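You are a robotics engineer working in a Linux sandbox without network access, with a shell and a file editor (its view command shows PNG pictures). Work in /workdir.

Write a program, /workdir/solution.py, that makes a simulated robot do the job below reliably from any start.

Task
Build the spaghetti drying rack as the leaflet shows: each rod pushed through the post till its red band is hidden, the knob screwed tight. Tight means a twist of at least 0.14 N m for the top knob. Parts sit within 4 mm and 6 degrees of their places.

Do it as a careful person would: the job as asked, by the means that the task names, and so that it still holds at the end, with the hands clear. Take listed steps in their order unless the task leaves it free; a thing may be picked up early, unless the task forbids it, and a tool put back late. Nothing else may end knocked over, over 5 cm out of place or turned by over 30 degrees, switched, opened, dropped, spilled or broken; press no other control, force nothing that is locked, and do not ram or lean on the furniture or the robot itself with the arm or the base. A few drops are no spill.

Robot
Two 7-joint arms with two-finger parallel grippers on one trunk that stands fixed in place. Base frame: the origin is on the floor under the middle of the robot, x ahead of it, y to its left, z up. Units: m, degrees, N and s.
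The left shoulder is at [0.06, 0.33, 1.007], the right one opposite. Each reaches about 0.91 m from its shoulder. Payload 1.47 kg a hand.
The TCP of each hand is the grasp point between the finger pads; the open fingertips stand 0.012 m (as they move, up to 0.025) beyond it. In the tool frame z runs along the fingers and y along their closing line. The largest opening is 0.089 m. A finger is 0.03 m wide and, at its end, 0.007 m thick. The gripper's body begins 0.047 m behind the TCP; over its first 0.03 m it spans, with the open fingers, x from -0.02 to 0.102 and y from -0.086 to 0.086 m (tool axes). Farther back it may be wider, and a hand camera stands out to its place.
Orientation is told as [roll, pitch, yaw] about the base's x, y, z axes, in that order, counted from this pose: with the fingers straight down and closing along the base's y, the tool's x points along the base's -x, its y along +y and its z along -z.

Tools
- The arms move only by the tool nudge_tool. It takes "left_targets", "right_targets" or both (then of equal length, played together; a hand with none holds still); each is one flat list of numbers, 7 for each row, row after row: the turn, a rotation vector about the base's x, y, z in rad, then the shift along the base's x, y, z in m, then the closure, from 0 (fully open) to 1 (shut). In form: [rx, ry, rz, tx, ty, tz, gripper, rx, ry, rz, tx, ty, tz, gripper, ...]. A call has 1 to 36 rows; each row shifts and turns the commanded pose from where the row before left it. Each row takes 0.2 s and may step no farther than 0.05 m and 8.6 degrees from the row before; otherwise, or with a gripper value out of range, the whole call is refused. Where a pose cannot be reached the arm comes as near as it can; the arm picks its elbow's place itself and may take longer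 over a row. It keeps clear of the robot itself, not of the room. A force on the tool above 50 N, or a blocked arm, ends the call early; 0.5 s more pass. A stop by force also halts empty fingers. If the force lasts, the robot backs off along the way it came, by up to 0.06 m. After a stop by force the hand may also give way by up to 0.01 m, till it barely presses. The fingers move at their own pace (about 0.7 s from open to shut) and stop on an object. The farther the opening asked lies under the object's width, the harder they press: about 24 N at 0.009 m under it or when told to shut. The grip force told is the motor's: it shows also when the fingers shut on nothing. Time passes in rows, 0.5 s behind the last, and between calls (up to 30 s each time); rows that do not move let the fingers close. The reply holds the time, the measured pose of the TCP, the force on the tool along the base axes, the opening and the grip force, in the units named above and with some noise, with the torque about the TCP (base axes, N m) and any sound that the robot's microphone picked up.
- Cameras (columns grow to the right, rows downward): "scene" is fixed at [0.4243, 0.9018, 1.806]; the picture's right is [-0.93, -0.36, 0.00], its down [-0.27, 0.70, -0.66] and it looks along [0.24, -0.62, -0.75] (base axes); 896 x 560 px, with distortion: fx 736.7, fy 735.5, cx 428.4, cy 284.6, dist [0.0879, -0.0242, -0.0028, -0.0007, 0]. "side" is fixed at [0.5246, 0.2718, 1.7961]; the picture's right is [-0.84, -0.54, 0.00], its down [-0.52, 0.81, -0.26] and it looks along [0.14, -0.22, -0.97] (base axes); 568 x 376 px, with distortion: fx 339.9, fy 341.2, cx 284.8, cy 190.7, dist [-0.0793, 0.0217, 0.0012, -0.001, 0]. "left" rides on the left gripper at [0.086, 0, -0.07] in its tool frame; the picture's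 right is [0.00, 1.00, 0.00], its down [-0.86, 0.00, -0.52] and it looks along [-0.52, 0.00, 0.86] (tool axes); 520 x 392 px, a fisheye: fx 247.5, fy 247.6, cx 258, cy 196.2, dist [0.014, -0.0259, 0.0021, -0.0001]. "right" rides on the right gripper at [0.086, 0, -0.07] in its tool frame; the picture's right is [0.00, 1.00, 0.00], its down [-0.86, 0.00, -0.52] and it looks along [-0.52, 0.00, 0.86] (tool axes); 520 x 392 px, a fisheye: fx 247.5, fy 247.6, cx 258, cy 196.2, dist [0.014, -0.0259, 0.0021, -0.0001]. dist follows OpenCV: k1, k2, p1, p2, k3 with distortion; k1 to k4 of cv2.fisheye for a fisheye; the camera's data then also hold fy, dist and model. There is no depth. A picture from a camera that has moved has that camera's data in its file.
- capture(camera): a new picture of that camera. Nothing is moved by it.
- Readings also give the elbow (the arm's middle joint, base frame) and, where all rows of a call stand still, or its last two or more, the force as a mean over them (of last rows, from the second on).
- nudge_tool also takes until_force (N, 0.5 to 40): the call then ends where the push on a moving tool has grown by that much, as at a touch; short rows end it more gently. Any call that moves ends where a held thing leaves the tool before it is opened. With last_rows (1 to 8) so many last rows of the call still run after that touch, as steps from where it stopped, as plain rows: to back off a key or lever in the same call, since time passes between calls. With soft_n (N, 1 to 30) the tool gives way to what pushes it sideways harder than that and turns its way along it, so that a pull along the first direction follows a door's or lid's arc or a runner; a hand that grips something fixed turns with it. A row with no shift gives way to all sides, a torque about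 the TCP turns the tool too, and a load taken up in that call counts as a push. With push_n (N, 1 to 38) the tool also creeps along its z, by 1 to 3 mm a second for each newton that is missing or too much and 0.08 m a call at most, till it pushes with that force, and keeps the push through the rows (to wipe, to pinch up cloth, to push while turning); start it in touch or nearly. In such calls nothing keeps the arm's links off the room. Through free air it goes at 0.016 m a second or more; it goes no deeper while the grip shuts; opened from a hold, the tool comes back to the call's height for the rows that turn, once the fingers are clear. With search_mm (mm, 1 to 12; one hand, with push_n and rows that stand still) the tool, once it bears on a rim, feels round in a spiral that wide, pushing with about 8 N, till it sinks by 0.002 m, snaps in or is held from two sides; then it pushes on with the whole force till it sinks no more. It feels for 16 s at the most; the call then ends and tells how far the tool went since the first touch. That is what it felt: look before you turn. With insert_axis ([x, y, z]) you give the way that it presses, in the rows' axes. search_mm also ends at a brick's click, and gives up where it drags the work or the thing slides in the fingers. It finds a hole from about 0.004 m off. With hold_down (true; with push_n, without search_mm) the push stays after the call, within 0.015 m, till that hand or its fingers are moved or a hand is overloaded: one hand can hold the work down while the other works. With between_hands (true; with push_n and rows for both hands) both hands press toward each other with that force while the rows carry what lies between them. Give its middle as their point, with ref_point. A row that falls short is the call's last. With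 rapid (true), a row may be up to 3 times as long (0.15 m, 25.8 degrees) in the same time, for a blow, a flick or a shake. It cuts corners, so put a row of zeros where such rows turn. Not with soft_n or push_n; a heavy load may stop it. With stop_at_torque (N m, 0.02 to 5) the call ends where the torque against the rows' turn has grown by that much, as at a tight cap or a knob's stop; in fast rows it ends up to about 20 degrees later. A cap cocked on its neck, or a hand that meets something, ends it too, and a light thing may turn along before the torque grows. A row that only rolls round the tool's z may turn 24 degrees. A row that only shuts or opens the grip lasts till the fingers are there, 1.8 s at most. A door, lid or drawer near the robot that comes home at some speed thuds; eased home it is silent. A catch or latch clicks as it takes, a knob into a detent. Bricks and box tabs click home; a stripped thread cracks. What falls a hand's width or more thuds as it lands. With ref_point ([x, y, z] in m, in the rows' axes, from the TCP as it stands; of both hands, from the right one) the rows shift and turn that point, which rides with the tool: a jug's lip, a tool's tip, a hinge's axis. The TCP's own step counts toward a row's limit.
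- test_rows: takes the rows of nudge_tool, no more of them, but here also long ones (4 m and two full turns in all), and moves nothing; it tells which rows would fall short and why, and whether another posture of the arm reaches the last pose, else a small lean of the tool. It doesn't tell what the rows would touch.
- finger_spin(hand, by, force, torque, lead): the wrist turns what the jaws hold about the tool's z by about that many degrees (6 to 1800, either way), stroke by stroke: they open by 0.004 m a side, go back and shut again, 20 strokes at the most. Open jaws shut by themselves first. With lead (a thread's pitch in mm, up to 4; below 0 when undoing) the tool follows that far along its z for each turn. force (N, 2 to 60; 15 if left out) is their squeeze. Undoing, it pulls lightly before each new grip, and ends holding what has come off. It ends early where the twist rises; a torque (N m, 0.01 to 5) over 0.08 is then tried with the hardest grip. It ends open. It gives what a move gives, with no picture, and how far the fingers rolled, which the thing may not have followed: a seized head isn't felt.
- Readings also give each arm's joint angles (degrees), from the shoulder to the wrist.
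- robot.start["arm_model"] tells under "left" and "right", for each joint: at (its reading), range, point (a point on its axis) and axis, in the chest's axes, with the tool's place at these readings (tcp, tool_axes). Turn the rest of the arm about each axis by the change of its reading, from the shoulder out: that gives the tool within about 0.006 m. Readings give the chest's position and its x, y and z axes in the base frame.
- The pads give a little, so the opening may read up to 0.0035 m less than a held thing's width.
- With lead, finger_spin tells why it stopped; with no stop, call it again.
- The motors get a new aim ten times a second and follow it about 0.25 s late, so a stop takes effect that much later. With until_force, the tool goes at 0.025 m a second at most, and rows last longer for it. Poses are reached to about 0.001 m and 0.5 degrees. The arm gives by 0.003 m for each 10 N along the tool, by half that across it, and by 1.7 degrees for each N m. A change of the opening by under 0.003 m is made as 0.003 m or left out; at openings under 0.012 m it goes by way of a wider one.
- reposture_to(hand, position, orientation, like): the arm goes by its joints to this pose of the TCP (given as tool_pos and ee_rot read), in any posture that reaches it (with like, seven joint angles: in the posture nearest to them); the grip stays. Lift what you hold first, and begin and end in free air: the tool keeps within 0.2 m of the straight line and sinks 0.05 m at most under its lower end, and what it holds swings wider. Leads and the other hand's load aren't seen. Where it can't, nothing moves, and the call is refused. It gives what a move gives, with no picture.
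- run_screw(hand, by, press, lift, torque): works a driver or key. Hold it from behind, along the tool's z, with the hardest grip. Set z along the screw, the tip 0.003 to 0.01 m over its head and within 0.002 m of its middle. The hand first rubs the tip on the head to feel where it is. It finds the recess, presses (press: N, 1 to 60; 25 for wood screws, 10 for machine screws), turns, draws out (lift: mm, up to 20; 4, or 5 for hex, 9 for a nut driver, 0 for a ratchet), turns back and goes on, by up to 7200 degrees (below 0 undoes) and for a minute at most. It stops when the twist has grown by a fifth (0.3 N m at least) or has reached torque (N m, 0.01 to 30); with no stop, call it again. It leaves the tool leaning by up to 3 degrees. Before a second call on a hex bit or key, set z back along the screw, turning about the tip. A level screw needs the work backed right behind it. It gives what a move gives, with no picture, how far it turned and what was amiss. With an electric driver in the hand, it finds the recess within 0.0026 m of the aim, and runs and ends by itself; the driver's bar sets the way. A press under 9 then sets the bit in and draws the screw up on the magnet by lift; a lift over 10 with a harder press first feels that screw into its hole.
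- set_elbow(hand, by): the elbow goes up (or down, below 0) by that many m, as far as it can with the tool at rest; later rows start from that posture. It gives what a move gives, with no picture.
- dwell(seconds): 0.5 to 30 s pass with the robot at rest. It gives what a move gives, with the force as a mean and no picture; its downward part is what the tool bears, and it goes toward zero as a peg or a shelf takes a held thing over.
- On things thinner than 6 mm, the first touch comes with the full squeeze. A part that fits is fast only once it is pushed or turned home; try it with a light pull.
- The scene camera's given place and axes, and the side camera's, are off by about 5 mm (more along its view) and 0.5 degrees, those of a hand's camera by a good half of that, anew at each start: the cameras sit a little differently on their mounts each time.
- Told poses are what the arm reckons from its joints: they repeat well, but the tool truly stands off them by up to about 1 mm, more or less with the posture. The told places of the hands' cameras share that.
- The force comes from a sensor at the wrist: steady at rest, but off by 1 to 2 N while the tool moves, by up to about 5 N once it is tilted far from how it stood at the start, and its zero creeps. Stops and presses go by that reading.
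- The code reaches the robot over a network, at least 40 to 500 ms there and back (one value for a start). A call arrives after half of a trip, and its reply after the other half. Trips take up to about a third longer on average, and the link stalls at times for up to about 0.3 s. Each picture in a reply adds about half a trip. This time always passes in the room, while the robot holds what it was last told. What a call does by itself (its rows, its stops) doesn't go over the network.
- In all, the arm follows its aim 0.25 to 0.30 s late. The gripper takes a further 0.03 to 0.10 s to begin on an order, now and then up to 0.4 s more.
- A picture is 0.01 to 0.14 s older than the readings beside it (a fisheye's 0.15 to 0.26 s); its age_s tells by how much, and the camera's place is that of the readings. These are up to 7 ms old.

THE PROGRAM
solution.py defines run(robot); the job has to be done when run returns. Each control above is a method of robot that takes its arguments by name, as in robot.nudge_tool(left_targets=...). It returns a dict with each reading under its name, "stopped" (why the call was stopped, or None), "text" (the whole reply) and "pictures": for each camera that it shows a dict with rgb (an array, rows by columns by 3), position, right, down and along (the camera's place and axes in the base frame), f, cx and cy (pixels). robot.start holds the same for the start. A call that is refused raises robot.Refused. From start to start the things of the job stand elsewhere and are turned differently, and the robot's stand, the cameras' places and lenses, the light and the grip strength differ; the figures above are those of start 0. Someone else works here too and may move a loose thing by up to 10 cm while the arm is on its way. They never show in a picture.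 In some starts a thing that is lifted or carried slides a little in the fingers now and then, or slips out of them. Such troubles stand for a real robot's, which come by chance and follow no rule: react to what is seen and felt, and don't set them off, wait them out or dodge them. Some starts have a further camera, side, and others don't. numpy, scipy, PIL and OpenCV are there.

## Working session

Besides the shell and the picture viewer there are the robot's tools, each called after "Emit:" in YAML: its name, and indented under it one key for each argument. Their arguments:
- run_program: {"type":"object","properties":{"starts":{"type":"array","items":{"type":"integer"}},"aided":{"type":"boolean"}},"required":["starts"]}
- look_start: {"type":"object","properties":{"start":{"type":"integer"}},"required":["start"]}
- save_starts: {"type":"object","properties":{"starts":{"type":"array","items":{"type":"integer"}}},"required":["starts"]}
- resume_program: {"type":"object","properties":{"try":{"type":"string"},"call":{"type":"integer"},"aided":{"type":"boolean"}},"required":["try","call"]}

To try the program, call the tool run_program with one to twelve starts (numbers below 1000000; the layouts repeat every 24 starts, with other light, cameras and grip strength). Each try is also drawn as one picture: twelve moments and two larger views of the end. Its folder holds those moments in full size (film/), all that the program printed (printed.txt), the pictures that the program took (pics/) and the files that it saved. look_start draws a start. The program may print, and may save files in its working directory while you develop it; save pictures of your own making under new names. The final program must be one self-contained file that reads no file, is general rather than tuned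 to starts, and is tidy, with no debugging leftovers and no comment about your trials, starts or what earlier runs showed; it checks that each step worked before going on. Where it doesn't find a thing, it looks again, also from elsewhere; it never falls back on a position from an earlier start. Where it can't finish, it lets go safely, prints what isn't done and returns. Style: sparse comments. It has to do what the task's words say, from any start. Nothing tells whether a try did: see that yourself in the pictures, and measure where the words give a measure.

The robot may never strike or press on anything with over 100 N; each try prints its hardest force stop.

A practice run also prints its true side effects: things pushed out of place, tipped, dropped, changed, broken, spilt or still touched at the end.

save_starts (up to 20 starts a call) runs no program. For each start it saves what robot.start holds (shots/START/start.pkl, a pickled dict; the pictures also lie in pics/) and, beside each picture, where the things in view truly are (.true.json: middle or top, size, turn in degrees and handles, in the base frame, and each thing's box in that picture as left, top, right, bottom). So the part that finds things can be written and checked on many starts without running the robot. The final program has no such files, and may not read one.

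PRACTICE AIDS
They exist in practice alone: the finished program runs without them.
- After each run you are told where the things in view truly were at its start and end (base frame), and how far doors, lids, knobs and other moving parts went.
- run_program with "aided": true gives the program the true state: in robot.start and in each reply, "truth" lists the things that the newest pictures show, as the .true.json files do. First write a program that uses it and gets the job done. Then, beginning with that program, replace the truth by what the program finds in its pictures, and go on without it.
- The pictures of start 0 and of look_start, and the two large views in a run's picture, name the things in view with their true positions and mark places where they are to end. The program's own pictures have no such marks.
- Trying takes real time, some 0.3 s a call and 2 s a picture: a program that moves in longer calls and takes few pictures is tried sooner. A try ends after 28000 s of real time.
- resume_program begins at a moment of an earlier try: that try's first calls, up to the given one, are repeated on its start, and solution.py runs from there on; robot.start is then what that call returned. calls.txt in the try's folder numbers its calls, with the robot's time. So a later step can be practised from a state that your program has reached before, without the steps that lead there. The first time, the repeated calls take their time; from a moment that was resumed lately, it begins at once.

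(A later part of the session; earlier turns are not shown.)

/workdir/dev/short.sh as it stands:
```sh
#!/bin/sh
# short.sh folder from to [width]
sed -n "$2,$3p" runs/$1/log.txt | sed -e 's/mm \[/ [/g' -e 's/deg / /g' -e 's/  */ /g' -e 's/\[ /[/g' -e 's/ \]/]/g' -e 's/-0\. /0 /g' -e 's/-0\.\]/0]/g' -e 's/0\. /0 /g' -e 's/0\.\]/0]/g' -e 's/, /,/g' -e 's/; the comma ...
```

Emit:
run_program:
  starts: [156,159,160,161,162,164,168,169,174,175,176,200]
  aided: false

```text
start 156: the program ran to its end; ended at 1246 s after 691 calls; force stops 0; side effects: none; picture: runs/034_start156/film.png
truly, at the start (base frame, m): lower foot middle [0.733, 0.045, 0.754], turned -96.0 degrees; upper foot middle [0.727, 0.271, 0.762], turned 2.0 degrees; rack post middle [0.692, 0.366, 0.766], turned -88.0 degrees; drying rod middle [0.631, -0.163, 0.766], turned 12.0 degrees; drying rod middle [0.637, -0.192, 0.766], turned 12.0 degrees; drying rod middle [0.643, -0.22, 0.766], turned 12.0 degrees; drying rod middle [0.649, -0.248, 0.766], turned 12.0 degrees; drying rod middle [0.656, -0.278, 0.766], turned 12.0 degrees; drying rod middle [0.662, -0.305, 0.766], turned 12.0 degrees; drying rod middle [0.668, -0.333, 0.766], turned 12.0 degrees; drying rod middle [0.675, -0.363, 0.766], turned 12.0 degrees; drying rod middle [0.681, -0.39, 0.766], turned 12.0 degrees; top knob middle [0.536, 0.219, 0.766], turned -78.0 degrees; rod board middle [0.656, -0.277, 0.753], turned -78.0 degrees; post board middle [0.693, 0.315, 0.751], turned -88.0 degrees
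truly, at the end (base frame, m): lower foot middle [0.591, 0.045, 0.754], turned -179.0 degrees; upper foot middle [0.591, 0.045, 0.754], turned 91.0 degrees; rack post middle [0.591, 0.045, 0.903], turned 3.0 degrees; drying rod middle [0.592, 0.044, 0.866], turned -77.0 degrees; drying rod middle [0.591, 0.045, 0.887], turned -57.0 degrees; drying rod middle [0.591, 0.045, 0.908], turned -37.0 degrees; drying rod middle [0.59, 0.046, 0.929], turned -17.0 degrees; drying rod middle [0.592, 0.045, 0.95], turned 3.0 degrees; drying rod middle [0.591, 0.045, 0.971], turned 22.0 degrees; drying rod middle [0.591, 0.045, 0.992], turned 42.0 degrees; drying rod middle [0.591, 0.046, 1.013], turned 62.0 degrees; drying rod middle [0.591, 0.044, 1.034], turned 81.0 degrees; top knob middle [0.591, 0.045, 1.072], turned -78.0 degrees; rod board middle [0.655, -0.28, 0.753], turned -77.0 degrees; post board middle [0.693, 0.315, 0.751], turned -88.0 degrees
truly, parts that move: brown carton back bottom flap turns from 90 (shut) to 0 (open) degrees: 0 at the start, 0 to 0 on the way, 0 at the end
The rack is built and the knob is tight.

start 159: the program ran to its end; ended at 1280 s after 748 calls; force stops 0; side effects: none; picture: runs/034_start159/film.png
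truly, at the start (base frame, m): lower foot middle [0.729, 0.141, 0.754], turned -94.0 degrees; upper foot middle [0.776, 0.336, 0.762], turned -176.0 degrees; rack post middle [0.691, 0.463, 0.766], turned -91.0 degrees; drying rod middle [0.731, -0.04, 0.766], turned 3.0 degrees; drying rod middle [0.732, -0.069, 0.766], turned 3.0 degrees; drying rod middle [0.734, -0.098, 0.766], turned 3.0 degrees; drying rod middle [0.735, -0.127, 0.766], turned 3.0 degrees; drying rod middle [0.737, -0.157, 0.766], turned 3.0 degrees; drying rod middle [0.738, -0.185, 0.766], turned 3.0 degrees; drying rod middle [0.74, -0.214, 0.766], turned 3.0 degrees; drying rod middle [0.741, -0.244, 0.766], turned 3.0 degrees; drying rod middle [0.743, -0.272, 0.766], turned 3.0 degrees; top knob middle [0.554, 0.322, 0.766], turned 46.0 degrees; tumbler middle [0.416, -0.714, 0.674], turned 180.0 degrees; bread roll middle [0.586, -0.699, 0.658]; bread plate middle [0.586, -0.699, 0.638], turned 180.0 degrees
truly, at the end (base frame, m): lower foot middle [0.612, 0.155, 0.754], turned 4.0 degrees; upper foot middle [0.612, 0.155, 0.754], turned -87.0 degrees; rack post middle [0.612, 0.155, 0.903], turned 4.0 degrees; drying rod middle [0.612, 0.155, 0.866], turned -76.0 degrees; drying rod middle [0.611, 0.157, 0.887], turned -56.0 degrees; drying rod middle [0.612, 0.155, 0.908], turned -35.0 degrees; drying rod middle [0.612, 0.155, 0.929], turned -15.0 degrees; drying rod middle [0.612, 0.155, 0.95], turned 5.0 degrees; drying rod middle [0.612, 0.156, 0.971], turned 24.0 degrees; drying rod middle [0.611, 0.154, 0.992], turned 44.0 degrees; drying rod middle [0.612, 0.156, 1.013], turned 63.0 degrees; drying rod middle [0.612, 0.156, 1.034], turned 84.0 degrees; top knob middle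 [0.612, 0.155, 1.072], turned 47.0 degrees; post board middle [0.69, 0.412, 0.751], turned -91.0 degrees; rod board middle [0.736, -0.154, 0.753], turned -88.0 degrees
truly, parts that move: brown carton back bottom flap turns from 90 (shut) to 0 (open) degrees: 0 at the start, 0 to 0 on the way, 0 at the end
The rack is built and the knob is tight.

start 160: the program ran to its end; ended at 1159 s after 662 calls; force stops 0; side effects: none; picture: runs/034_start160/film.png
truly, at the start (base frame, m): lower foot middle [0.74, 0.105, 0.754], turned -62.0 degrees; upper foot middle [0.723, 0.327, 0.762], turned 1.0 degrees; rack post middle [0.69, 0.423, 0.766], turned -89.0 degrees; drying rod middle [0.687, -0.097, 0.766], turned -2.0 degrees; drying rod middle [0.686, -0.126, 0.766], turned -2.0 degrees; drying rod middle [0.685, -0.155, 0.766], turned -2.0 degrees; drying rod middle [0.684, -0.184, 0.766], turned -2.0 degrees; drying rod middle [0.683, -0.214, 0.766], turned -2.0 degrees; drying rod middle [0.682, -0.242, 0.766], turned -2.0 degrees; drying rod middle [0.68, -0.271, 0.766], turned -2.0 degrees; drying rod middle [0.679, -0.301, 0.766], turned -2.0 degrees; drying rod middle [0.678, -0.329, 0.766], turned -2.0 degrees; top knob middle [0.551, 0.287, 0.766], turned 139.0 degrees; post board middle [0.69, 0.372, 0.751], turned -89.0 degrees; rod board middle [0.683, -0.213, 0.753], turned -92.0 degrees
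truly, at the end (base frame, m): lower foot middle [0.592, 0.109, 0.754], turned -178.0 degrees; upper foot middle [0.592, 0.109, 0.754], turned 92.0 degrees; rack post middle [0.592, 0.109, 0.903], turned 2.0 degrees; drying rod middle [0.592, 0.108, 0.866], turned -76.0 degrees; drying rod middle [0.592, 0.109, 0.887], turned -56.0 degrees; drying rod middle [0.593, 0.108, 0.908], turned -36.0 degrees; drying rod middle [0.593, 0.109, 0.929], turned -16.0 degrees; drying rod middle [0.592, 0.11, 0.95], turned 3.0 degrees; drying rod middle [0.593, 0.11, 0.971], turned 23.0 degrees; drying rod middle [0.591, 0.109, 0.992], turned 43.0 degrees; drying rod middle [0.592, 0.11, 1.013], turned 62.0 degrees; drying rod middle [0.591, 0.108, 1.034], turned 82.0 degrees; top knob middle [0.592, 0.109, 1.072], turned 138.0 degrees; post board middle [0.69, 0.372, 0.751], turned -89.0 degrees; rod board middle [0.682, -0.216, 0.753], turned -92.0 degrees
truly, parts that move: brown carton left bottom flap turns from 90 (shut) to 0 (open) degrees: 0 at the start, 0 to 0 on the way, 0 at the end; brown carton back bottom flap turns from 90 (shut) to 0 (open) degrees: 0 at the start, 0 to 0 on the way, 0 at the end
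The rack is built and the knob is tight.

start 161: the program ran to its end; ended at 1681 s after 853 calls; force stops 0; side effects: none; picture: runs/034_start161/film.png
truly, at the start (base frame, m): lower foot middle [0.715, 0.098, 0.754], turned -79.0 degrees; upper foot middle [0.717, 0.326, 0.762], turned -5.0 degrees; rack post middle [0.694, 0.425, 0.766], turned -95.0 degrees; drying rod middle [0.738, -0.114, 0.766], turned -5.0 degrees; drying rod middle [0.736, -0.143, 0.766], turned -5.0 degrees; drying rod middle [0.733, -0.172, 0.766], turned -5.0 degrees; drying rod middle [0.731, -0.201, 0.766], turned -5.0 degrees; drying rod middle [0.728, -0.231, 0.766], turned -5.0 degrees; drying rod middle [0.726, -0.259, 0.766], turned -5.0 degrees; drying rod middle [0.723, -0.288, 0.766], turned -5.0 degrees; drying rod middle [0.72, -0.318, 0.766], turned -5.0 degrees; drying rod middle [0.718, -0.346, 0.766], turned -5.0 degrees; top knob middle [0.522, 0.231, 0.758], turned 113.0 degrees
truly, at the end (base frame, m): lower foot middle [0.6, 0.128, 0.754], turned -179.0 degrees; upper foot middle [0.6, 0.128, 0.754], turned 91.0 degrees; rack post middle [0.6, 0.128, 0.903], turned 2.0 degrees; drying rod middle [0.6, 0.128, 0.866], turned -78.0 degrees; drying rod middle [0.6, 0.128, 0.887], turned -57.0 degrees; drying rod middle [0.6, 0.128, 0.908], turned -37.0 degrees; drying rod middle [0.599, 0.128, 0.929], turned -17.0 degrees; drying rod middle [0.6, 0.128, 0.95], turned 3.0 degrees; drying rod middle [0.6, 0.128, 0.971], turned 22.0 degrees; drying rod middle [0.6, 0.128, 0.992], turned 42.0 degrees; drying rod middle [0.6, 0.127, 1.013], turned 61.0 degrees; drying rod middle [0.6, 0.127, 1.034], turned 82.0 degrees; top knob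 middle [0.6, 0.128, 1.072], turned 29.0 degrees; post board middle [0.689, 0.373, 0.751], turned -95.0 degrees; rod board middle [0.728, -0.231, 0.753], turned -95.0 degrees
truly, parts that move: brown carton back bottom flap turns from 90 (shut) to 0 (open) degrees: 0 at the start, 0 to 0 on the way, 0 at the end
The rack is built and the knob is tight.

start 162: the program ran to its end; ended at 1314 s after 710 calls; force stops 0; side effects: none; picture: runs/034_start162/film.png
truly, at the start (base frame, m): lower foot middle [0.719, 0.084, 0.754], turned -106.0 degrees; upper foot middle [0.732, 0.325, 0.762], turned 0.0 degrees; rack post middle [0.701, 0.421, 0.766], turned -90.0 degrees; drying rod middle [0.7, -0.123, 0.766], turned 3.0 degrees; drying rod middle [0.702, -0.152, 0.766], turned 3.0 degrees; drying rod middle [0.704, -0.181, 0.766], turned 3.0 degrees; drying rod middle [0.705, -0.21, 0.766], turned 3.0 degrees; drying rod middle [0.707, -0.24, 0.766], turned 3.0 degrees; drying rod middle [0.709, -0.268, 0.766], turned 3.0 degrees; drying rod middle [0.711, -0.297, 0.766], turned 3.0 degrees; drying rod middle [0.712, -0.327, 0.766], turned 3.0 degrees; drying rod middle [0.714, -0.355, 0.766], turned 3.0 degrees; top knob middle [0.821, 0.224, 0.757], turned 150.0 degrees
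truly, at the end (base frame, m): lower foot middle [0.604, 0.12, 0.754], turned 3.0 degrees; upper foot middle [0.604, 0.12, 0.754], turned 93.0 degrees; rack post middle [0.604, 0.12, 0.903], turned 4.0 degrees; drying rod middle [0.604, 0.12, 0.866], turned -74.0 degrees; drying rod middle [0.605, 0.12, 0.887], turned -54.0 degrees; drying rod middle [0.604, 0.12, 0.908], turned -34.0 degrees; drying rod middle [0.605, 0.12, 0.929], turned -14.0 degrees; drying rod middle [0.604, 0.12, 0.95], turned 6.0 degrees; drying rod middle [0.605, 0.12, 0.971], turned 26.0 degrees; drying rod middle [0.605, 0.12, 0.992], turned 46.0 degrees; drying rod middle [0.605, 0.121, 1.013], turned 66.0 degrees; drying rod middle [0.604, 0.119, 1.034], turned 85.0 degrees; top knob middle [0.604, 0.12, 1.072], turned -115.0 degrees; post board middle [0.7, 0.37, 0.751], turned -90.0 degrees; rod board middle [0.705, -0.236, 0.753], turned -87.0 degrees
The rack is built and the knob is tight.

start 164: the program ran to its end; ended at 1490 s after 869 calls; force stops 0; side effects: drier knob on the floor; picture: runs/034_start164/film.png
truly, at the start (base frame, m): lower foot middle [0.739, 0.092, 0.754], turned -88.0 degrees; upper foot middle [0.732, 0.325, 0.762], turned 0.0 degrees; rack post middle [0.701, 0.421, 0.766], turned -90.0 degrees; drying rod middle [0.669, -0.135, 0.766], turned 10.0 degrees; drying rod middle [0.674, -0.164, 0.766], turned 10.0 degrees; drying rod middle [0.679, -0.192, 0.766], turned 10.0 degrees; drying rod middle [0.684, -0.221, 0.766], turned 10.0 degrees; drying rod middle [0.69, -0.251, 0.766], turned 10.0 degrees; drying rod middle [0.694, -0.278, 0.766], turned 10.0 degrees; drying rod middle [0.7, -0.306, 0.766], turned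 10.0 degrees; drying rod middle [0.705, -0.336, 0.766], turned 10.0 degrees; drying rod middle [0.71, -0.363, 0.766], turned 10.0 degrees; top knob middle [0.546, 0.208, 0.758], turned 14.0 degrees; rod board middle [0.689, -0.25, 0.753], turned -80.0 degrees; post board middle [0.7, 0.37, 0.751], turned -90.0 degrees
truly, at the end (base frame, m): lower foot middle [0.597, 0.117, 0.754], turned -179.0 degrees; upper foot middle [0.597, 0.117, 0.754], turned 91.0 degrees; rack post middle [0.597, 0.117, 0.903], turned -1.0 degrees; drying rod middle [0.597, 0.117, 0.866], turned -81.0 degrees; drying rod middle [0.597, 0.117, 0.887], turned -61.0 degrees; drying rod middle [0.597, 0.117, 0.908], turned -41.0 degrees; drying rod middle [0.597, 0.117, 0.929], turned -21.0 degrees; drying rod middle [0.597, 0.117, 0.95], turned -1.0 degrees; drying rod middle [0.597, 0.117, 0.971], turned 21.0 degrees; drying rod middle [0.598, 0.117, 0.992], turned 41.0 degrees; drying rod middle [0.597, 0.117, 1.013], turned 60.0 degrees; drying rod middle [0.597, 0.117, 1.034], turned 81.0 degrees; top knob middle [0.46, 0.004, 0.017], turned 26.0 degrees; rod board middle [0.688, -0.252, 0.753], turned -79.0 degrees; post board middle [0.7, 0.369, 0.751], turned -90.0 degrees
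Not done: the knob and what follows it.

start 168: the program ran to its end; ended at 1184 s after 680 calls; force stops 0; side effects: none; picture: runs/034_start168/film.png
truly, at the start (base frame, m): lower foot middle [0.714, 0.094, 0.754], turned -84.0 degrees; upper foot middle [0.732, 0.325, 0.762], turned 0.0 degrees; rack post middle [0.701, 0.421, 0.766], turned -90.0 degrees; drying rod middle [0.671, -0.12, 0.766], turned 13.0 degrees; drying rod middle [0.677, -0.148, 0.766], turned 13.0 degrees; drying rod middle [0.684, -0.176, 0.766], turned 13.0 degrees; drying rod middle [0.69, -0.205, 0.766], turned 13.0 degrees; drying rod middle [0.697, -0.234, 0.766], turned 13.0 degrees; drying rod middle [0.703, -0.261, 0.766], turned 13.0 degrees; drying rod middle [0.71, -0.289, 0.766], turned 13.0 degrees; drying rod middle [0.716, -0.319, 0.766], turned 13.0 degrees; drying rod middle [0.723, -0.346, 0.766], turned 13.0 degrees; top knob middle [0.542, 0.214, 0.758], turned 117.0 degrees; post board middle [0.7, 0.37, 0.751], turned -90.0 degrees; tumbler middle [0.416, -0.764, 0.674], turned 180.0 degrees
truly, at the end (base frame, m): lower foot middle [0.589, 0.12, 0.754], turned 179.0 degrees; upper foot middle [0.589, 0.12, 0.754], turned 89.0 degrees; rack post middle [0.589, 0.12, 0.903], turned -1.0 degrees; drying rod middle [0.589, 0.12, 0.866], turned -80.0 degrees; drying rod middle [0.589, 0.119, 0.887], turned -60.0 degrees; drying rod middle [0.589, 0.12, 0.908], turned -40.0 degrees; drying rod middle [0.588, 0.12, 0.929], turned -20.0 degrees; drying rod middle [0.589, 0.12, 0.95], turned -1.0 degrees; drying rod middle [0.589, 0.12, 0.971], turned 19.0 degrees; drying rod middle [0.589, 0.12, 0.992], turned 39.0 degrees;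 drying rod middle [0.589, 0.121, 1.013], turned 58.0 degrees; drying rod middle [0.589, 0.121, 1.034], turned 77.0 degrees; top knob middle [0.589, 0.12, 1.072], turned 27.0 degrees; rod board middle [0.696, -0.232, 0.753], turned -77.0 degrees; post board middle [0.7, 0.37, 0.751], turned -90.0 degrees
The rack is built and the knob is tight.

start 169: the program ran to its end; ended at 1265 s after 709 calls; force stops 0; side effects: none; picture: runs/034_start169/film.png
truly, at the start (base frame, m): lower foot middle [0.726, 0.092, 0.754], turned -91.0 degrees; upper foot middle [0.761, 0.287, 0.762], turned -11.0 degrees; rack post middle [0.701, 0.421, 0.766], turned -90.0 degrees; drying rod middle [0.72, -0.084, 0.766], turned -3.0 degrees; drying rod middle [0.719, -0.113, 0.766], turned -3.0 degrees; drying rod middle [0.717, -0.142, 0.766], turned -3.0 degrees; drying rod middle [0.716, -0.171, 0.766], turned -3.0 degrees; drying rod middle [0.715, -0.201, 0.766], turned -3.0 degrees; drying rod middle [0.713, -0.229, 0.766], turned -3.0 degrees; drying rod middle [0.712, -0.258, 0.766], turned -3.0 degrees; drying rod middle [0.711, -0.288, 0.766], turned -3.0 degrees; drying rod middle [0.709, -0.316, 0.766], turned -3.0 degrees; top knob middle [0.551, 0.281, 0.766], turned 70.0 degrees; post board middle [0.7, 0.37, 0.751], turned -90.0 degrees
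truly, at the end (base frame, m): lower foot middle [0.598, 0.125, 0.754], turned -179.0 degrees; upper foot middle [0.599, 0.125, 0.754], turned 91.0 degrees; rack post middle [0.599, 0.125, 0.903], turned 2.0 degrees; drying rod middle [0.598, 0.126, 0.866], turned -79.0 degrees; drying rod middle [0.599, 0.125, 0.887], turned -59.0 degrees; drying rod middle [0.599, 0.125, 0.908], turned -39.0 degrees; drying rod middle [0.598, 0.125, 0.929], turned -19.0 degrees; drying rod middle [0.599, 0.125, 0.95], turned 1.0 degrees; drying rod middle [0.598, 0.125, 0.971], turned 21.0 degrees; drying rod middle [0.598, 0.125, 0.992], turned 41.0 degrees; drying rod middle [0.599, 0.126, 1.013], turned 61.0 degrees; drying rod middle [0.599, 0.127, 1.034], turned 82.0 degrees; top knob middle [0.599, 0.125, 1.072], turned 72.0 degrees; post board middle [0.7, 0.37, 0.751], turned -90.0 degrees; rod board middle [0.714, -0.202, 0.753], turned -92.0 degrees
The rack is built and the knob is tight.

start 174: the program ran to its end; ended at 1407 s after 773 calls; force stops 0; side effects: none; picture: runs/034_start174/film.png
truly, at the start (base frame, m): lower foot middle [0.727, 0.044, 0.754], turned -85.0 degrees; upper foot middle [0.729, 0.27, 0.762], turned 1.0 degrees; rack post middle [0.695, 0.366, 0.766], turned -89.0 degrees; drying rod middle [0.728, -0.159, 0.766], turned -2.0 degrees; drying rod middle [0.727, -0.188, 0.766], turned -2.0 degrees; drying rod middle [0.726, -0.217, 0.766], turned -2.0 degrees; drying rod middle [0.725, -0.246, 0.766], turned -2.0 degrees; drying rod middle [0.724, -0.276, 0.766], turned -2.0 degrees; drying rod middle [0.723, -0.304, 0.766], turned -2.0 degrees; drying rod middle [0.722, -0.333, 0.766], turned -2.0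 degrees; drying rod middle [0.72, -0.363, 0.766], turned -2.0 degrees; drying rod middle [0.719, -0.391, 0.766], turned -2.0 degrees; top knob middle [0.547, 0.225, 0.766], turned 170.0 degrees; post board middle [0.696, 0.314, 0.751], turned -89.0 degrees
truly, at the end (base frame, m): lower foot middle [0.592, 0.044, 0.754], turned -179.0 degrees; upper foot middle [0.592, 0.044, 0.754], turned 91.0 degrees; rack post middle [0.592, 0.044, 0.903], turned 2.0 degrees; drying rod middle [0.592, 0.044, 0.866], turned -78.0 degrees; drying rod middle [0.592, 0.043, 0.887], turned -57.0 degrees; drying rod middle [0.591, 0.044, 0.908], turned -37.0 degrees; drying rod middle [0.592, 0.044, 0.929], turned -17.0 degrees; drying rod middle [0.591, 0.044, 0.95], turned 3.0 degrees; drying rod middle [0.592, 0.044, 0.971], turned 23.0 degrees; drying rod middle [0.592, 0.044, 0.992], turned 42.0 degrees; drying rod middle [0.592, 0.044, 1.013], turned 61.0 degrees; drying rod middle [0.592, 0.044, 1.034], turned 82.0 degrees; top knob middle [0.592, 0.044, 1.072], turned 174.0 degrees; post board middle [0.696, 0.315, 0.751], turned -89.0 degrees; rod board middle [0.722, -0.276, 0.753], turned -92.0 degrees
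truly, parts that move: brown carton back bottom flap turns from 90 (shut) to 0 (open) degrees: 0 at the start, 0 to 0 on the way, 0 at the end
The rack is built and the knob is tight.

start 175: the program ran to its end; ended at 1491 s after 709 calls; force stops 0; side effects: none; picture: runs/034_start175/film.png
truly, at the start (base frame, m): lower foot middle [0.708, 0.097, 0.754], turned -71.0 degrees; upper foot middle [0.732, 0.325, 0.762], turned 0.0 degrees; rack post middle [0.701, 0.421, 0.766], turned -90.0 degrees; drying rod middle [0.669, -0.147, 0.766], turned 18.0 degrees; drying rod middle [0.678, -0.174, 0.766], turned 18.0 degrees; drying rod middle [0.687, -0.202, 0.766], turned 18.0 degrees; drying rod middle [0.696, -0.23, 0.766], turned 18.0 degrees; drying rod middle [0.705, -0.259, 0.766], turned 18.0 degrees; drying rod middle [0.713, -0.285, 0.766], turned 18.0 degrees; drying rod middle [0.722, -0.313, 0.766], turned 18.0 degrees; drying rod middle [0.731, -0.342, 0.766], turned 18.0 degrees; drying rod middle [0.739, -0.368, 0.766], turned 18.0 degrees; top knob middle [0.544, 0.208, 0.758], turned 51.0 degrees; rod board middle [0.705, -0.258, 0.753], turned -72.0 degrees; post board middle [0.7, 0.37, 0.751], turned -90.0 degrees
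truly, at the end (base frame, m): lower foot middle [0.583, 0.064, 0.754], turned -177.0 degrees; upper foot middle [0.583, 0.064, 0.754], turned 93.0 degrees; rack post middle [0.583, 0.064, 0.903], turned 4.0 degrees; drying rod middle [0.583, 0.064, 0.866], turned -76.0 degrees; drying rod middle [0.584, 0.063, 0.887], turned -56.0 degrees; drying rod middle [0.583, 0.063, 0.908], turned -36.0 degrees; drying rod middle [0.583, 0.064, 0.929], turned -16.0 degrees; drying rod middle [0.583, 0.064, 0.95], turned 4.0 degrees; drying rod middle [0.583, 0.064, 0.971], turned 24.0 degrees; drying rod middle [0.583, 0.063, 0.992], turned 44.0 degrees; drying rod middle [0.583, 0.064, 1.013], turned 64.0 degrees; drying rod middle [0.583, 0.063, 1.034], turned 85.0 degrees; top knob middle [0.583, 0.064, 1.072], turned 125.0 degrees; post board middle [0.7, 0.37, 0.751], turned -90.0 degrees; rod board middle [0.704, -0.259, 0.753], turned -72.0 degrees
The rack is built and the knob is tight.

start 176: the program ran to its end; ended at 1298 s after 754 calls; force stops 0; side effects: none; picture: runs/034_start176/film.png
truly, at the start (base frame, m): lower foot middle [0.766, 0.075, 0.754], turned -89.0 degrees; upper foot middle [0.782, 0.275, 0.762], turned 0.0 degrees; rack post middle [0.751, 0.371, 0.766], turned -90.0 degrees; drying rod middle [0.748, -0.166, 0.766], turned -13.0 degrees; drying rod middle [0.742, -0.194, 0.766], turned -13.0 degrees; drying rod middle [0.735, -0.223, 0.766], turned -13.0 degrees; drying rod middle [0.728, -0.251, 0.766], turned -13.0 degrees; drying rod middle [0.721, -0.28, 0.766], turned -13.0 degrees; drying rod middle [0.715, -0.307, 0.766], turned -13.0 degrees; drying rod middle [0.708, -0.335, 0.766], turned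 -13.0 degrees; drying rod middle [0.701, -0.365, 0.766], turned -13.0 degrees; drying rod middle [0.695, -0.392, 0.766], turned -13.0 degrees; top knob middle [0.607, 0.165, 0.758], turned -42.0 degrees; tumbler middle [0.466, -0.814, 0.674], turned 180.0 degrees; post board middle [0.75, 0.32, 0.751], turned -90.0 degrees
truly, at the end (base frame, m): lower foot middle [0.609, 0.082, 0.754], turned 179.0 degrees; upper foot middle [0.609, 0.082, 0.754], turned 89.0 degrees; rack post middle [0.609, 0.082, 0.903], turned 0.0 degrees; drying rod middle [0.609, 0.082, 0.866], turned -80.0 degrees; drying rod middle [0.608, 0.082, 0.887], turned -60.0 degrees; drying rod middle [0.608, 0.082, 0.908], turned -40.0 degrees; drying rod middle [0.608, 0.082, 0.929], turned -19.0 degrees; drying rod middle [0.607, 0.082, 0.95], turned 1.0 degrees; drying rod middle [0.608, 0.082, 0.971], turned 20.0 degrees; drying rod middle [0.608, 0.082, 0.992], turned 40.0 degrees; drying rod middle [0.608, 0.082, 1.013], turned 60.0 degrees; drying rod middle [0.609, 0.082, 1.034], turned 79.0 degrees; top knob middle [0.609, 0.082, 1.072], turned -171.0 degrees; rod board middle [0.721, -0.28, 0.753], turned -103.0 degrees; post board middle [0.75, 0.319, 0.751], turned -90.0 degrees
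The rack is built and the knob is tight.

start 200: the program ran to its end; ended at 2297 s after 1523 calls; force stops 0; side effects: none; picture: runs/034_start200/film.png
truly, at the start (base frame, m): lower foot middle [0.766, 0.075, 0.754], turned -89.0 degrees; upper foot middle [0.782, 0.275, 0.762], turned 0.0 degrees; rack post middle [0.751, 0.371, 0.766], turned -90.0 degrees; drying rod middle [0.748, -0.166, 0.766], turned -13.0 degrees; drying rod middle [0.742, -0.194, 0.766], turned -13.0 degrees; drying rod middle [0.735, -0.223, 0.766], turned -13.0 degrees; drying rod middle [0.728, -0.251, 0.766], turned -13.0 degrees; drying rod middle [0.721, -0.28, 0.766], turned -13.0 degrees; drying rod middle [0.715, -0.307, 0.766], turned -13.0 degrees; drying rod middle [0.708, -0.335, 0.766], turned -13.0 degrees; drying rod middle [0.701, -0.365, 0.766], turned -13.0 degrees; drying rod middle [0.695, -0.392, 0.766], turned -13.0 degrees; top knob middle [0.607, 0.165, 0.758], turned -42.0 degrees; post board middle [0.75, 0.32, 0.751], turned -90.0 degrees; rod board middle [0.721, -0.28, 0.753], turned -103.0 degrees
truly, at the end (base frame, m): lower foot middle [0.616, 0.086, 0.754], turned 46.0 degrees; upper foot middle [0.616, 0.086, 0.754], turned -44.0 degrees; rack post middle [0.749, 0.371, 0.766], turned -91.0 degrees; drying rod middle [0.748, -0.166, 0.766], turned -13.0 degrees; drying rod middle [0.742, -0.194, 0.766], turned -13.0 degrees; drying rod middle [0.735, -0.223, 0.766], turned -13.0 degrees; drying rod middle [0.728, -0.251, 0.766], turned -13.0 degrees; drying rod middle [0.721, -0.28, 0.766], turned -13.0 degrees; drying rod middle [0.715, -0.307, 0.766], turned -13.0 degrees; drying rod middle [0.708, -0.335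, 0.766], turned -13.0 degrees; drying rod middle [0.701, -0.365, 0.766], turned -13.0 degrees; drying rod middle [0.695, -0.392, 0.766], turned -13.0 degrees; top knob middle [0.674, 0.457, 0.758], turned -177.0 degrees; rod board middle [0.721, -0.28, 0.753], turned -103.0 degrees; post board middle [0.75, 0.319, 0.751], turned -90.0 degrees
Not done: the post and what follows it.
```

```bash
cd /workdir; cp -r src src_034 2>/dev/null; for d in runs/034_*; do echo "== ${d#runs/}"; grep -nE "^Trouble|^Clearing|^Looking|Error|draw_near|band -?[1-9]" $d/log.txt | sed -e 's/; the commanded pose is now the measured one//' | cut -c1-140 | head -9; done
```

```text
== 034_start156
== 034_start159
== 034_start160
== 034_start161
164:Trouble with rod 5: the right hand did not arrive (stopped in row 5 (right hand): the held thing left the tool).
259:Trouble with rod 9: the right hand did not arrive (stopped in row 5 (right hand): the held thing left the tool).
== 034_start162
== 034_start164
18:Trouble with the lower foot: the left hand did not arrive (stopped in row 7 (left hand): the held thing left the tool).
195:Trouble with rod 7: the right hand did not arrive (stopped in row 6 (right hand): the held thing left the tool).
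199:  band -75
275:Trouble with the knob: the knob is not in sight.
281:Trouble with the knob: the knob is not in sight.
285:Trouble with the knob: the knob is not in sight.
290:Trouble with the knob: the knob is not in sight.
294:Trouble with the knob: the knob is not in sight.
299:Trouble with the knob: the knob is not in sight.
== 034_start168
== 034_start169
== 034_start174
== 034_start175
228:Trouble with rod 9: the right hand did not arrive (stopped in row 4 (right hand): the held thing left the tool).
== 034_start176
== 034_start200
86:Trouble with the post: the post does not go in.
139:Trouble with the post: the post does not go in.
192:Trouble with the post: the post does not go in.
245:Trouble with the post: the post does not go in.
298:Trouble with the post: the post does not go in.
351:Trouble with the post: the post does not go in.
404:Trouble with the post: the post does not go in.
```

```bash
cd /workdir; n=$(grep -n "^STEP the knob" runs/034_start164/log.txt | head -1 | cut -d: -f1); sh dev/short.sh 034_start164 $n $((n+45)) 170
```

```text
STEP the knob 1158.0 call 559
Trouble with the knob: the knob is not in sight.
 v172 rack 0.71 [0.7 0 0.1] [0 0 0.2] err ?; 0.61 [-0.4 -0.1 -0.5] [-0.1 0 0.2] err ?; tilt 0.1
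 repose right True [-139,42,158,117,-23,60,12] [-136,42,156,116,-25,62,14]
 knob_at 0.32 mid [0.474 -0.197 0.754] axis [-0.08 0.02 -1.]
 v173 survey [('fee',0.71,'?'),('pos',0.61,'?')] rods 0
STEP the knob 1181.2 call 572
Trouble with the knob: the knob is not in sight.
 v176 rack 0.73 [-0.5 -0.4 -0.1] [0 0 -0.2] err ?; 0.64 [-0.3 0 -0.2] [0.1 0.1 -0.2] err ?; tilt 0.3
 v181 survey [('fee',0.73,'?'),('pos',0.64,'?')] rods 0
STEP the knob 1225.5 call 592
Trouble with the knob: the knob is not in sight.
 v184 rack 0.72 [0.4 0.4 0] [0 0 0.2] err ?; 0.63 [-0.2 0.3 0] [0.1 0.1 0.2] err ?; tilt 0.4
 repose right True [-139,41,158,117,-23,61,12] [-135,43,156,116,-26,62,14]
 v189 survey [('fee',0.72,'?'),('pos',0.63,'?')] rods 0
STEP the knob 1279.7 call 615
Trouble with the knob: the knob is not in sight.
 v192 rack 0.73 [-0.3 -0.3 0] [0 0 -0.2] err ?; 0.67 [-0.1 0.3 0] [0.1 0.1 -0.2] err ?; tilt 0.5
 v197 survey [('fee',0.73,'?'),('pos',0.67,'?')] rods 0
STEP the knob 1328.2 call 635
Trouble with the knob: the knob is not in sight.
 v200 rack 0.75 [0.2 0 0] [0 0 0.1] err ?; 0.63 [0.1 -0.3 -0.4] [0 0 0.1] err ?; tilt 0.5
 repose right True [-139,42,158,117,-23,61,12] [-135,43,156,116,-26,62,14]
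 v205 survey [('fee',0.75,'?'),('pos',0.63,'?')] rods 0
STEP the knob 1382.2 call 658
Trouble with the knob: the knob is not in sight.
 v208 rack 0.74 [-0.2 0 -0.1] [0 0 -0.1] err ?; 0.66 [0 0.1 0] [0 0 -0.1] err ?; tilt 0.5
 v213 survey [('fee',0.74,'?'),('pos',0.66,'?')] rods 0
STEP the knob 1430.5 call 678
Trouble with the knob: the knob is not in sight.
 v216 rack 0.74 [0.2 -0.2 0] [0 0 0] err ?; 0.66 [0 -0.1 -0.3] [0.2 0.1 0] err ?; tilt 0.7
 v221 survey [('fee',0.74,'?'),('pos',0.66,'?')] rods 0
STEP the knob 1477.7 call 698
Not done: the knob and what follows it.
real 3180
```

```bash
cd /workdir; n=$(grep -n "^STEP the post" runs/034_start200/log.txt | head -1 | cut -d: -f1); sh dev/short.sh 034_start200 1 $((n+40)) 170
```

```text
STEP finding the parts 0.0 call 0
 repose right True [91,-43,-53,112,-33,95,-137] [39,-49,-33,151,-41,34,23]
 repose left True [39,-13,-13,124,-3,68,-152] [38,-51,-37,151,-41,35,18]
 repose left True [-155,7,154,74,-174,-71,167] [-40,-40,19,115,36,67,-34]
 knob_at 0.86 mid [0.607 0.164 0.758] axis [0.01 -0.01 -1.]
STEP the lower foot 74.9 call 22
 site [0.614 0.084 0.7389] room 0.141
 knob_at 0.83 mid [0.607 0.164 0.759] axis [0 0.01 -1.]
 v12 refit knob 0.90 [-1.8 0 1.1] [0 0 0] err ?
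 v13 refit knob 0.92 [0.1 0.3 -0.4] [0 0 0] err ?
 feel left 30 went 30.1 False F[0.2 0.1 0]
 v14 hold knob 0.92 moved [-0.6 0.5 -0.4] [0.1 0.7 0] err ? w0.0336
 v15 hold knob 0.86 moved [0.7 0.1 0.6] [0 -0.5 0] err ? w0.0336
 feel left 14 went 10.3 True F[0.3 -0.5 -0.5]
 knob_at 0.86 mid [0.638 0.53 0.757] axis [0.75 -0.66 -0.03]
 v18 refit knob 0.84 [0.2 -1.4 -2.2] [-1. 0.3 0] err ?
 v19 refit knob 0.79 [-0.4 0.4 0.1] [0.9 0.2 0] err ?
 feel left 30 went 30.9 False F[0.2 0.3 0.3]
 v20 hold knob 0.70 moved [-0.5 1.2 -0.8] [0.1 -1.2 0.1] err ? w0.0336
 v21 hold knob 0.74 moved [0.6 0.4 0.4] [0 -0.4 0] err ? w0.0336
 feel left 14 went 8.7 True F[0.4 -0.6 -0.2]
 knob_at 0.77 mid [0.673 0.457 0.758] axis [-0.03 0.02 1.]
 v24 refit lower foot 0.96 [-0.4 1. -0.3] [0 0.2 0] err ?
 v25 refit lower foot 0.97 [-0.1 -0.1 -0.2] [0 0 0] err ?
 feel left 30 went 28.9 False F[-0.9 -0.2 1.4]
 v26 hold lower foot 0.98 moved [0.4 -0.2 0.1] [0.1 -0.1 -0.1] err ? w0.046
 v27 hold lower foot 0.97 moved [-1.4 -0.2 -0.7] [0 -0.3 0.2] err ? w0.046
 feel left 14 went 7.5 True F[0.2 0.2 -1.2]
STEP the upper foot 229.5 call 85
 v29 refit upper foot 0.99 [-1.5 -1.2 -0.1] [0 0.2 -0.1] err ?
 v30 refit upper foot 0.99 [0 -0.1 -0.2] [0 0.1 0] err ?
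 feel left 30 went 30.4 False F[0.2 0 -0.1]
 v31 hold upper foot 0.99 moved [0 0.8 -0.2] [0.1 0.1 -0.4] err ? w0.046
 v32 rack 0.97 [-0.6 -0.6 0.1] [0 0 0] err ?; 
 v33 hold upper foot 0.96 moved [0.7 0 -0.2] [0 0.1 0] err ? w0.046
 v33 rack 0.89 [0.2 0.1 0.2] [0 0 0.2] err ?; 
 feel left 22 went 16.5 True F[0 -0.1 -1.7]
STEP the post 260.3 call 105
 v35 refit post 0.91 [-0.8 1. -0.6] [0 -0.1 1.3] err ?
 v36 refit post 0.89 [0 0.2 0.3] [0 0 0] err ?
 feel left 30 went 30.7 False F[0.2 0.2 -0.2]
 v37 hold post 0.81 moved [-0.7 0.6 0.5] [0.1 0 -0.2] err ? w0.0356
 v39 rack 0.88 [-5.1 0.7 0.3] [0.1 0 0] err ?; 
 v41 hold post 0.69 moved [-0.1 0.3 0.6] [0.1 0.2 0] err ? w0.0356
 v41 rack 0.90 [0 1.3 0.2] [0.1 0 0] err ?; 
 feel left 34 went 3.6 True F[0.2 -1.3 -1.4]
 v43 hold post 0.67 moved [0.4 -0.2 -0.2] [0.2 -0.9 0] err ? w0.0356
 v43 rack 0.93 [0.2 -0.6 0.2] [0.1 0 0] err ?; 
 feel left 34 went 3.8 True F[0.4 -1.2 -1.]
 v45 hold post 0.70 moved [0.1 0 0.2] [0.1 -0.3 0] err ? w0.0356
 v45 rack 0.94 [0.1 0.1 0.2] [0.1 0 0] err ?; 
 feel left 34 went 4.0 True F[-0.3 -1.1 -1.9]
 v47 hold post 0.67 moved [-0.1 0.2 -0.1] [0.3 -0.6 0] err ? w0.0356
 v47 rack 0.95 [0 -0.1 0.1] [0.1 0 0] err ?; 
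 feel left 34 went 4.9 True F[-0.4 -0.6 -0.8]
 v49 hold post 0.68 moved [-0.1 -0.1 -0.2] [0.1 -0.4 0] err ? w0.0356
 v49 rack 0.96 [0 -0.2 0.1] [0 0 0] err ?; 
 feel left 34 went 5.1 True F[0.3 -1.3 -1.]
 v51 hold post 0.70 moved [-0.3 0 0.1] [0.2 -0.5 0] err ? w0.0356
 v51 rack 0.96 [0 0.2 0.1] [0 0 0] err ?; 
 feel left 34 went 5.4 True F[-0.1 -0.9 -1.4]
 v53 hold post 0.70 moved [0.3 -0.2 -0.1] [0.2 -0.4 0] err ? w0.0356
 v53 rack 0.96 [0 -0.1 0.1] [0 0 0] err ?; 
 feel left 34 went 4.2 True F[-0.3 -1. -1.3]
 v55 hold post 0.67 moved [-0.2 0.1 0] [0.4 -0.4 0] err ? w0.0356
 v55 rack 0.96 [0 0.2 0.1] [0 0 0] err ?; 
 feel left 34 went 4.4 True F[0.4 -1. -1.8]
 v57 hold post 0.68 moved [-0.2 0.1 0.2] [0.2 -0.7 0] err ? w0.0356
 v57 rack 0.96 [0 0.1 0] [0 0 0] err ?; 
 feel left 34 went 4.6 True F[-0.1 -0.8 -1.8]
 v59 hold post 0.70 moved [0.1 -0.3 -0.2] [0.2 -0.3 0] err ? w0.0356
 v59 rack 0.96 [-0.1 -0.5 0] [0 0 0] err ?; 
 feel left 34 went 4.6 True F[0 -0.9 -1.2]
 v61 hold post 0.69 moved [0 0 0.2] [0.3 -0.3 0.1] err ? w0.0356
 v61 rack 0.95 [0 0.2 0] [0 0 0] err ?; 
 feel left 34 went 4.8 True F[-0.1 -1.2 -1.6]
 v63 hold post 0.68 moved [0.1 -0.1 0.2] [0.1 0 0.1] err ? w0.0356
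 v63 rack 0.95 [-0.1 1.3 0] [0 0 0] err ?; 
```

```bash
cd /workdir; sh dev/short.sh 034_start164 1 32 170; echo; sh dev/short.sh 034_start164 190 212 170; echo; sh dev/short.sh 034_start200 76 104 150
```

```text
STEP finding the parts 0.0 call 0
 repose right True [84,-25,-49,117,-19,80,-139] [39,-49,-33,151,-41,34,23]
 repose left True [38,-18,-15,122,-4,74,-154] [38,-51,-36,151,-41,35,18]
 repose right True [-139,42,158,117,-23,61,12] [-135,43,156,116,-26,62,14]
 knob_at 0.43 mid [0.545 0.206 0.764] axis [-0.04 0.21 -0.98]
 repose right True [-142,48,148,151,-39,33,21] [-136,51,143,150,-47,37,27]
 repose left True [2,-41,-4,153,11,27,-19] [38,-51,-37,151,-41,35,18]
 repose right True [-138,42,157,117,-24,61,13] [-134,43,155,117,-27,62,15]
 knob_at 0.83 mid [0.546 0.207 0.759] axis [-0.03 -0.02 -1.]
STEP the lower foot 151.2 call 44
 site [0.596 0.108 0.7395] room 0.165
 knob_at 0.81 mid [0.546 0.208 0.759] axis [-0.01 0.02 -1.]
 v21 refit knob 0.88 [-0.7 1. 1.9] [0 0 0] err ?
 v22 refit knob 0.89 [-0.3 0 -0.3] [0 0 0] err ?
 feel left 30 went 30.5 False F[0.2 0.4 -0.1]
 v23 hold knob 0.81 moved [-0.5 0.4 0.3] [0.1 0 -0.1] err ? w0.0337
 [call 59 nudge_tool t205.1] stopped in row 7 (left hand): the held thing left the tool 
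Trouble with the lower foot: the left hand did not arrive (stopped in row 7 (left hand): the held thing left the tool).
 [call 60 nudge_tool t206.6] ['heard: thud,thud']
 v28 survey [('rod',0.8,'?'),('rod',0.77,'?'),('rod',0.7,'?'),('rod',0.66,'?'),('rod',0.79,'?'),('rod',0.65,'?'),('rod',0.77,'?'),('rod',0.66,'?'),('rod',0.75,'?'),('upp'
STEP the lower foot 229.9 call 72
 v35 survey [('rod',0.79,'?'),('rod',0.74,'?'),('rod',0.77,'?'),('rod',0.78,'?'),('rod',0.74,'?'),('rod',0.79,'?'),('rod',0.7,'?'),('rod',0.74,'?'),('upp',0.87,'?'),('low
 v36 refit lower foot 0.97 [-1.2 1. -1.4] [0 -0.2 -0.1] err ?
 v37 refit lower foot 0.95 [-0.4 0.1 0.4] [0 -0.1 0] err ?
 feel left 30 went 30.2 False F[-0.1 0.3 0.2]
 v38 hold lower foot 0.92 moved [0 0.7 0] [0 0.2 -0.1] err ? w0.0459
 v39 hold lower foot 0.96 moved [-0.7 -0.2 0.8] [-0.1 0.2 0] err ? w0.0459
 feel left 14 went 7.6 True F[-0.1 0.4 -2.]
STEP the upper foot 306.2 call 102
 v41 refit upper foot 0.99 [-0.1 -0.7 -2.5] [0 0 0] err ?
 v42 refit upper foot 0.98 [0 -0.1 -0.1] [0 0.1 0] err ?
 feel left 30 went 30.3 False F[-0.3 0.4 -0.1]

 spin -21 lift 0.0 -> -20; hand 64
 v128 refit rod 0.93 [0.6 0.3 -1.] [0.3 0.5 0] err ?
 v129 refit rod 0.92 [-0.4 0 -0.3] [-0.1 0 0] err ?
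 feel right 30 went 28.7 False F[0.6 0 3.2]
 [call 412 nudge_tool t875.5] stopped in row 6 (right hand): the held thing left the tool 
Trouble with rod 7: the right hand did not arrive (stopped in row 6 (right hand): the held thing left the tool).
 repose right True [-140,41,158,117,-22,61,11] [-136,43,156,117,-25,62,14]
 feel left 60 went 60.1 False F[-0.3 0.4 -1.1]
 v132 rack 0.65 [-0.8 0 0.2] [0 0 -0.2] err ?; 0.69 [-0.7 0.5 1.7] [0.6 -0.1 -0.8] err ?; tilt 0.8
 band -75
 v134 survey [('fee',0.65,'?'),('pos',0.69,'?'),('rod',0.75,'?'),('rod',0.74,'?')] rods 3
STEP rod 7 914.3 call 430
 v135 rack 0.95 [1. 0.3 0] [0 0 0] err ?; 0.85 [0.3 0.3 -1.7] [-0.7 0 0.7] err ?; tilt 0.2
 v136 rack 0.98 [0.5 -0.4 0] [0 0 0.2] err ?; 0.81 [0.6 -0.4 -0.4] [0 -0.1 0.3] err ?; tilt 0.1
 v137 refit rod 0.90 [0 1.4 0.3] [0.1 0.1 0] err ?
 v138 refit rod 0.90 [-0.3 0.3 -0.1] [-0.1 0 0] err ?
 feel right 30 went 26.0 True F[1.4 0.6 1.]
 feel right 4 went 0.4 True F[1.3 0.4 0.9]
 v139 refit rod 0.92 [0.2 0.5 -0.7] [0.2 0 0] err ?
 v140 refit rod 0.93 [-0.3 1.2 -0.6] [0.3 0 0] err ?
 feel right 30 went 30.2 False F[0.3 0.5 0.1]
 v141 hold rod 0.82 moved [0.6 1. 0.1] [0 -1.4 -0.1] err ? w0.0116
 v142 hold rod 0.88 moved [-0.9 0 -0.7] [0 0.7 0] err ? w0.0116

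 feel left 34 went 4.8 True F[-0.1 -1.2 -1.6]
 v63 hold post 0.68 moved [0.1 -0.1 0.2] [0.1 0 0.1] err ? w0.0356
 v63 rack 0.95 [-0.1 1.3 0] [0 0 0] err ?; 
 feel left 34 went 4.6 True F[0.1 -0.6 -1.2]
 v65 hold post 0.71 moved [-0.4 0.3 -0.1] [0.2 -0.5 0] err ? w0.0356
 v65 rack 0.95 [0 -0.2 0] [0 0 0] err ?; 
 feel left 34 went 5.0 True F[0 -0.7 -1.]
 v67 hold post 0.69 moved [0.6 -0.3 0] [0.2 -0.3 0] err ? w0.0356
 v67 rack 0.95 [0.1 -1. 0] [0 0 0] err ?; 
 feel left 34 went 4.0 True F[0.1 -0.8 -1.6]
Trouble with the post: the post does not go in.
 feel left 78 went 41.1 True F[0.1 0.6 -1.4]
 feel left 60 went 59.9 False F[0.3 0.1 0]
 v70 rack 0.96 [3.8 0 -0.6] [0 0 0] err ?; 
 v72 survey [('fee',0.96,'?'),('kno',0.86,'?'),('pos',0.9,'?')] rods 9
STEP the post 513.6 call 276
 v73 refit post 0.91 [-0.2 0.3 -0.8] [0 -0.1 0.3] err ?
 v74 refit post 0.88 [0.1 -0.1 0.1] [-0.1 0 0.1] err ?
 feel left 30 went 30.5 False F[0.5 0.3 0.3]
 v75 hold post 0.83 moved [-0.6 0.3 0.4] [0.2 -0.2 -0.1] err ? w0.0356
 v77 rack 0.96 [-3.6 -0.6 0.2] [0 0 0] err ?; 
 v79 hold post 0.71 moved [0.5 0.1 0.3] [0 0 0] err ? w0.0356
 v79 rack 0.96 [-0.1 0.9 0.2] [0 0 0] err ?; 
 feel left 34 went 5.0 True F[0.2 -0.9 -1.]
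 v81 hold post 0.70 moved [0.2 -0.1 0.3] [0.2 -0.6 -0.1] err ? w0.0356
 v81 rack 0.96 [0 0 0.1] [0 0 0] err ?; 
 feel left 34 went 4.4 True F[0.4 -0.8 -1.8]
 v83 hold post 0.69 moved [0.5 0.1 0] [0 0 0.1] err ? w0.0356
 v83 rack 0.96 [0 0.5 0.1] [0 0 0] err ?; 
```

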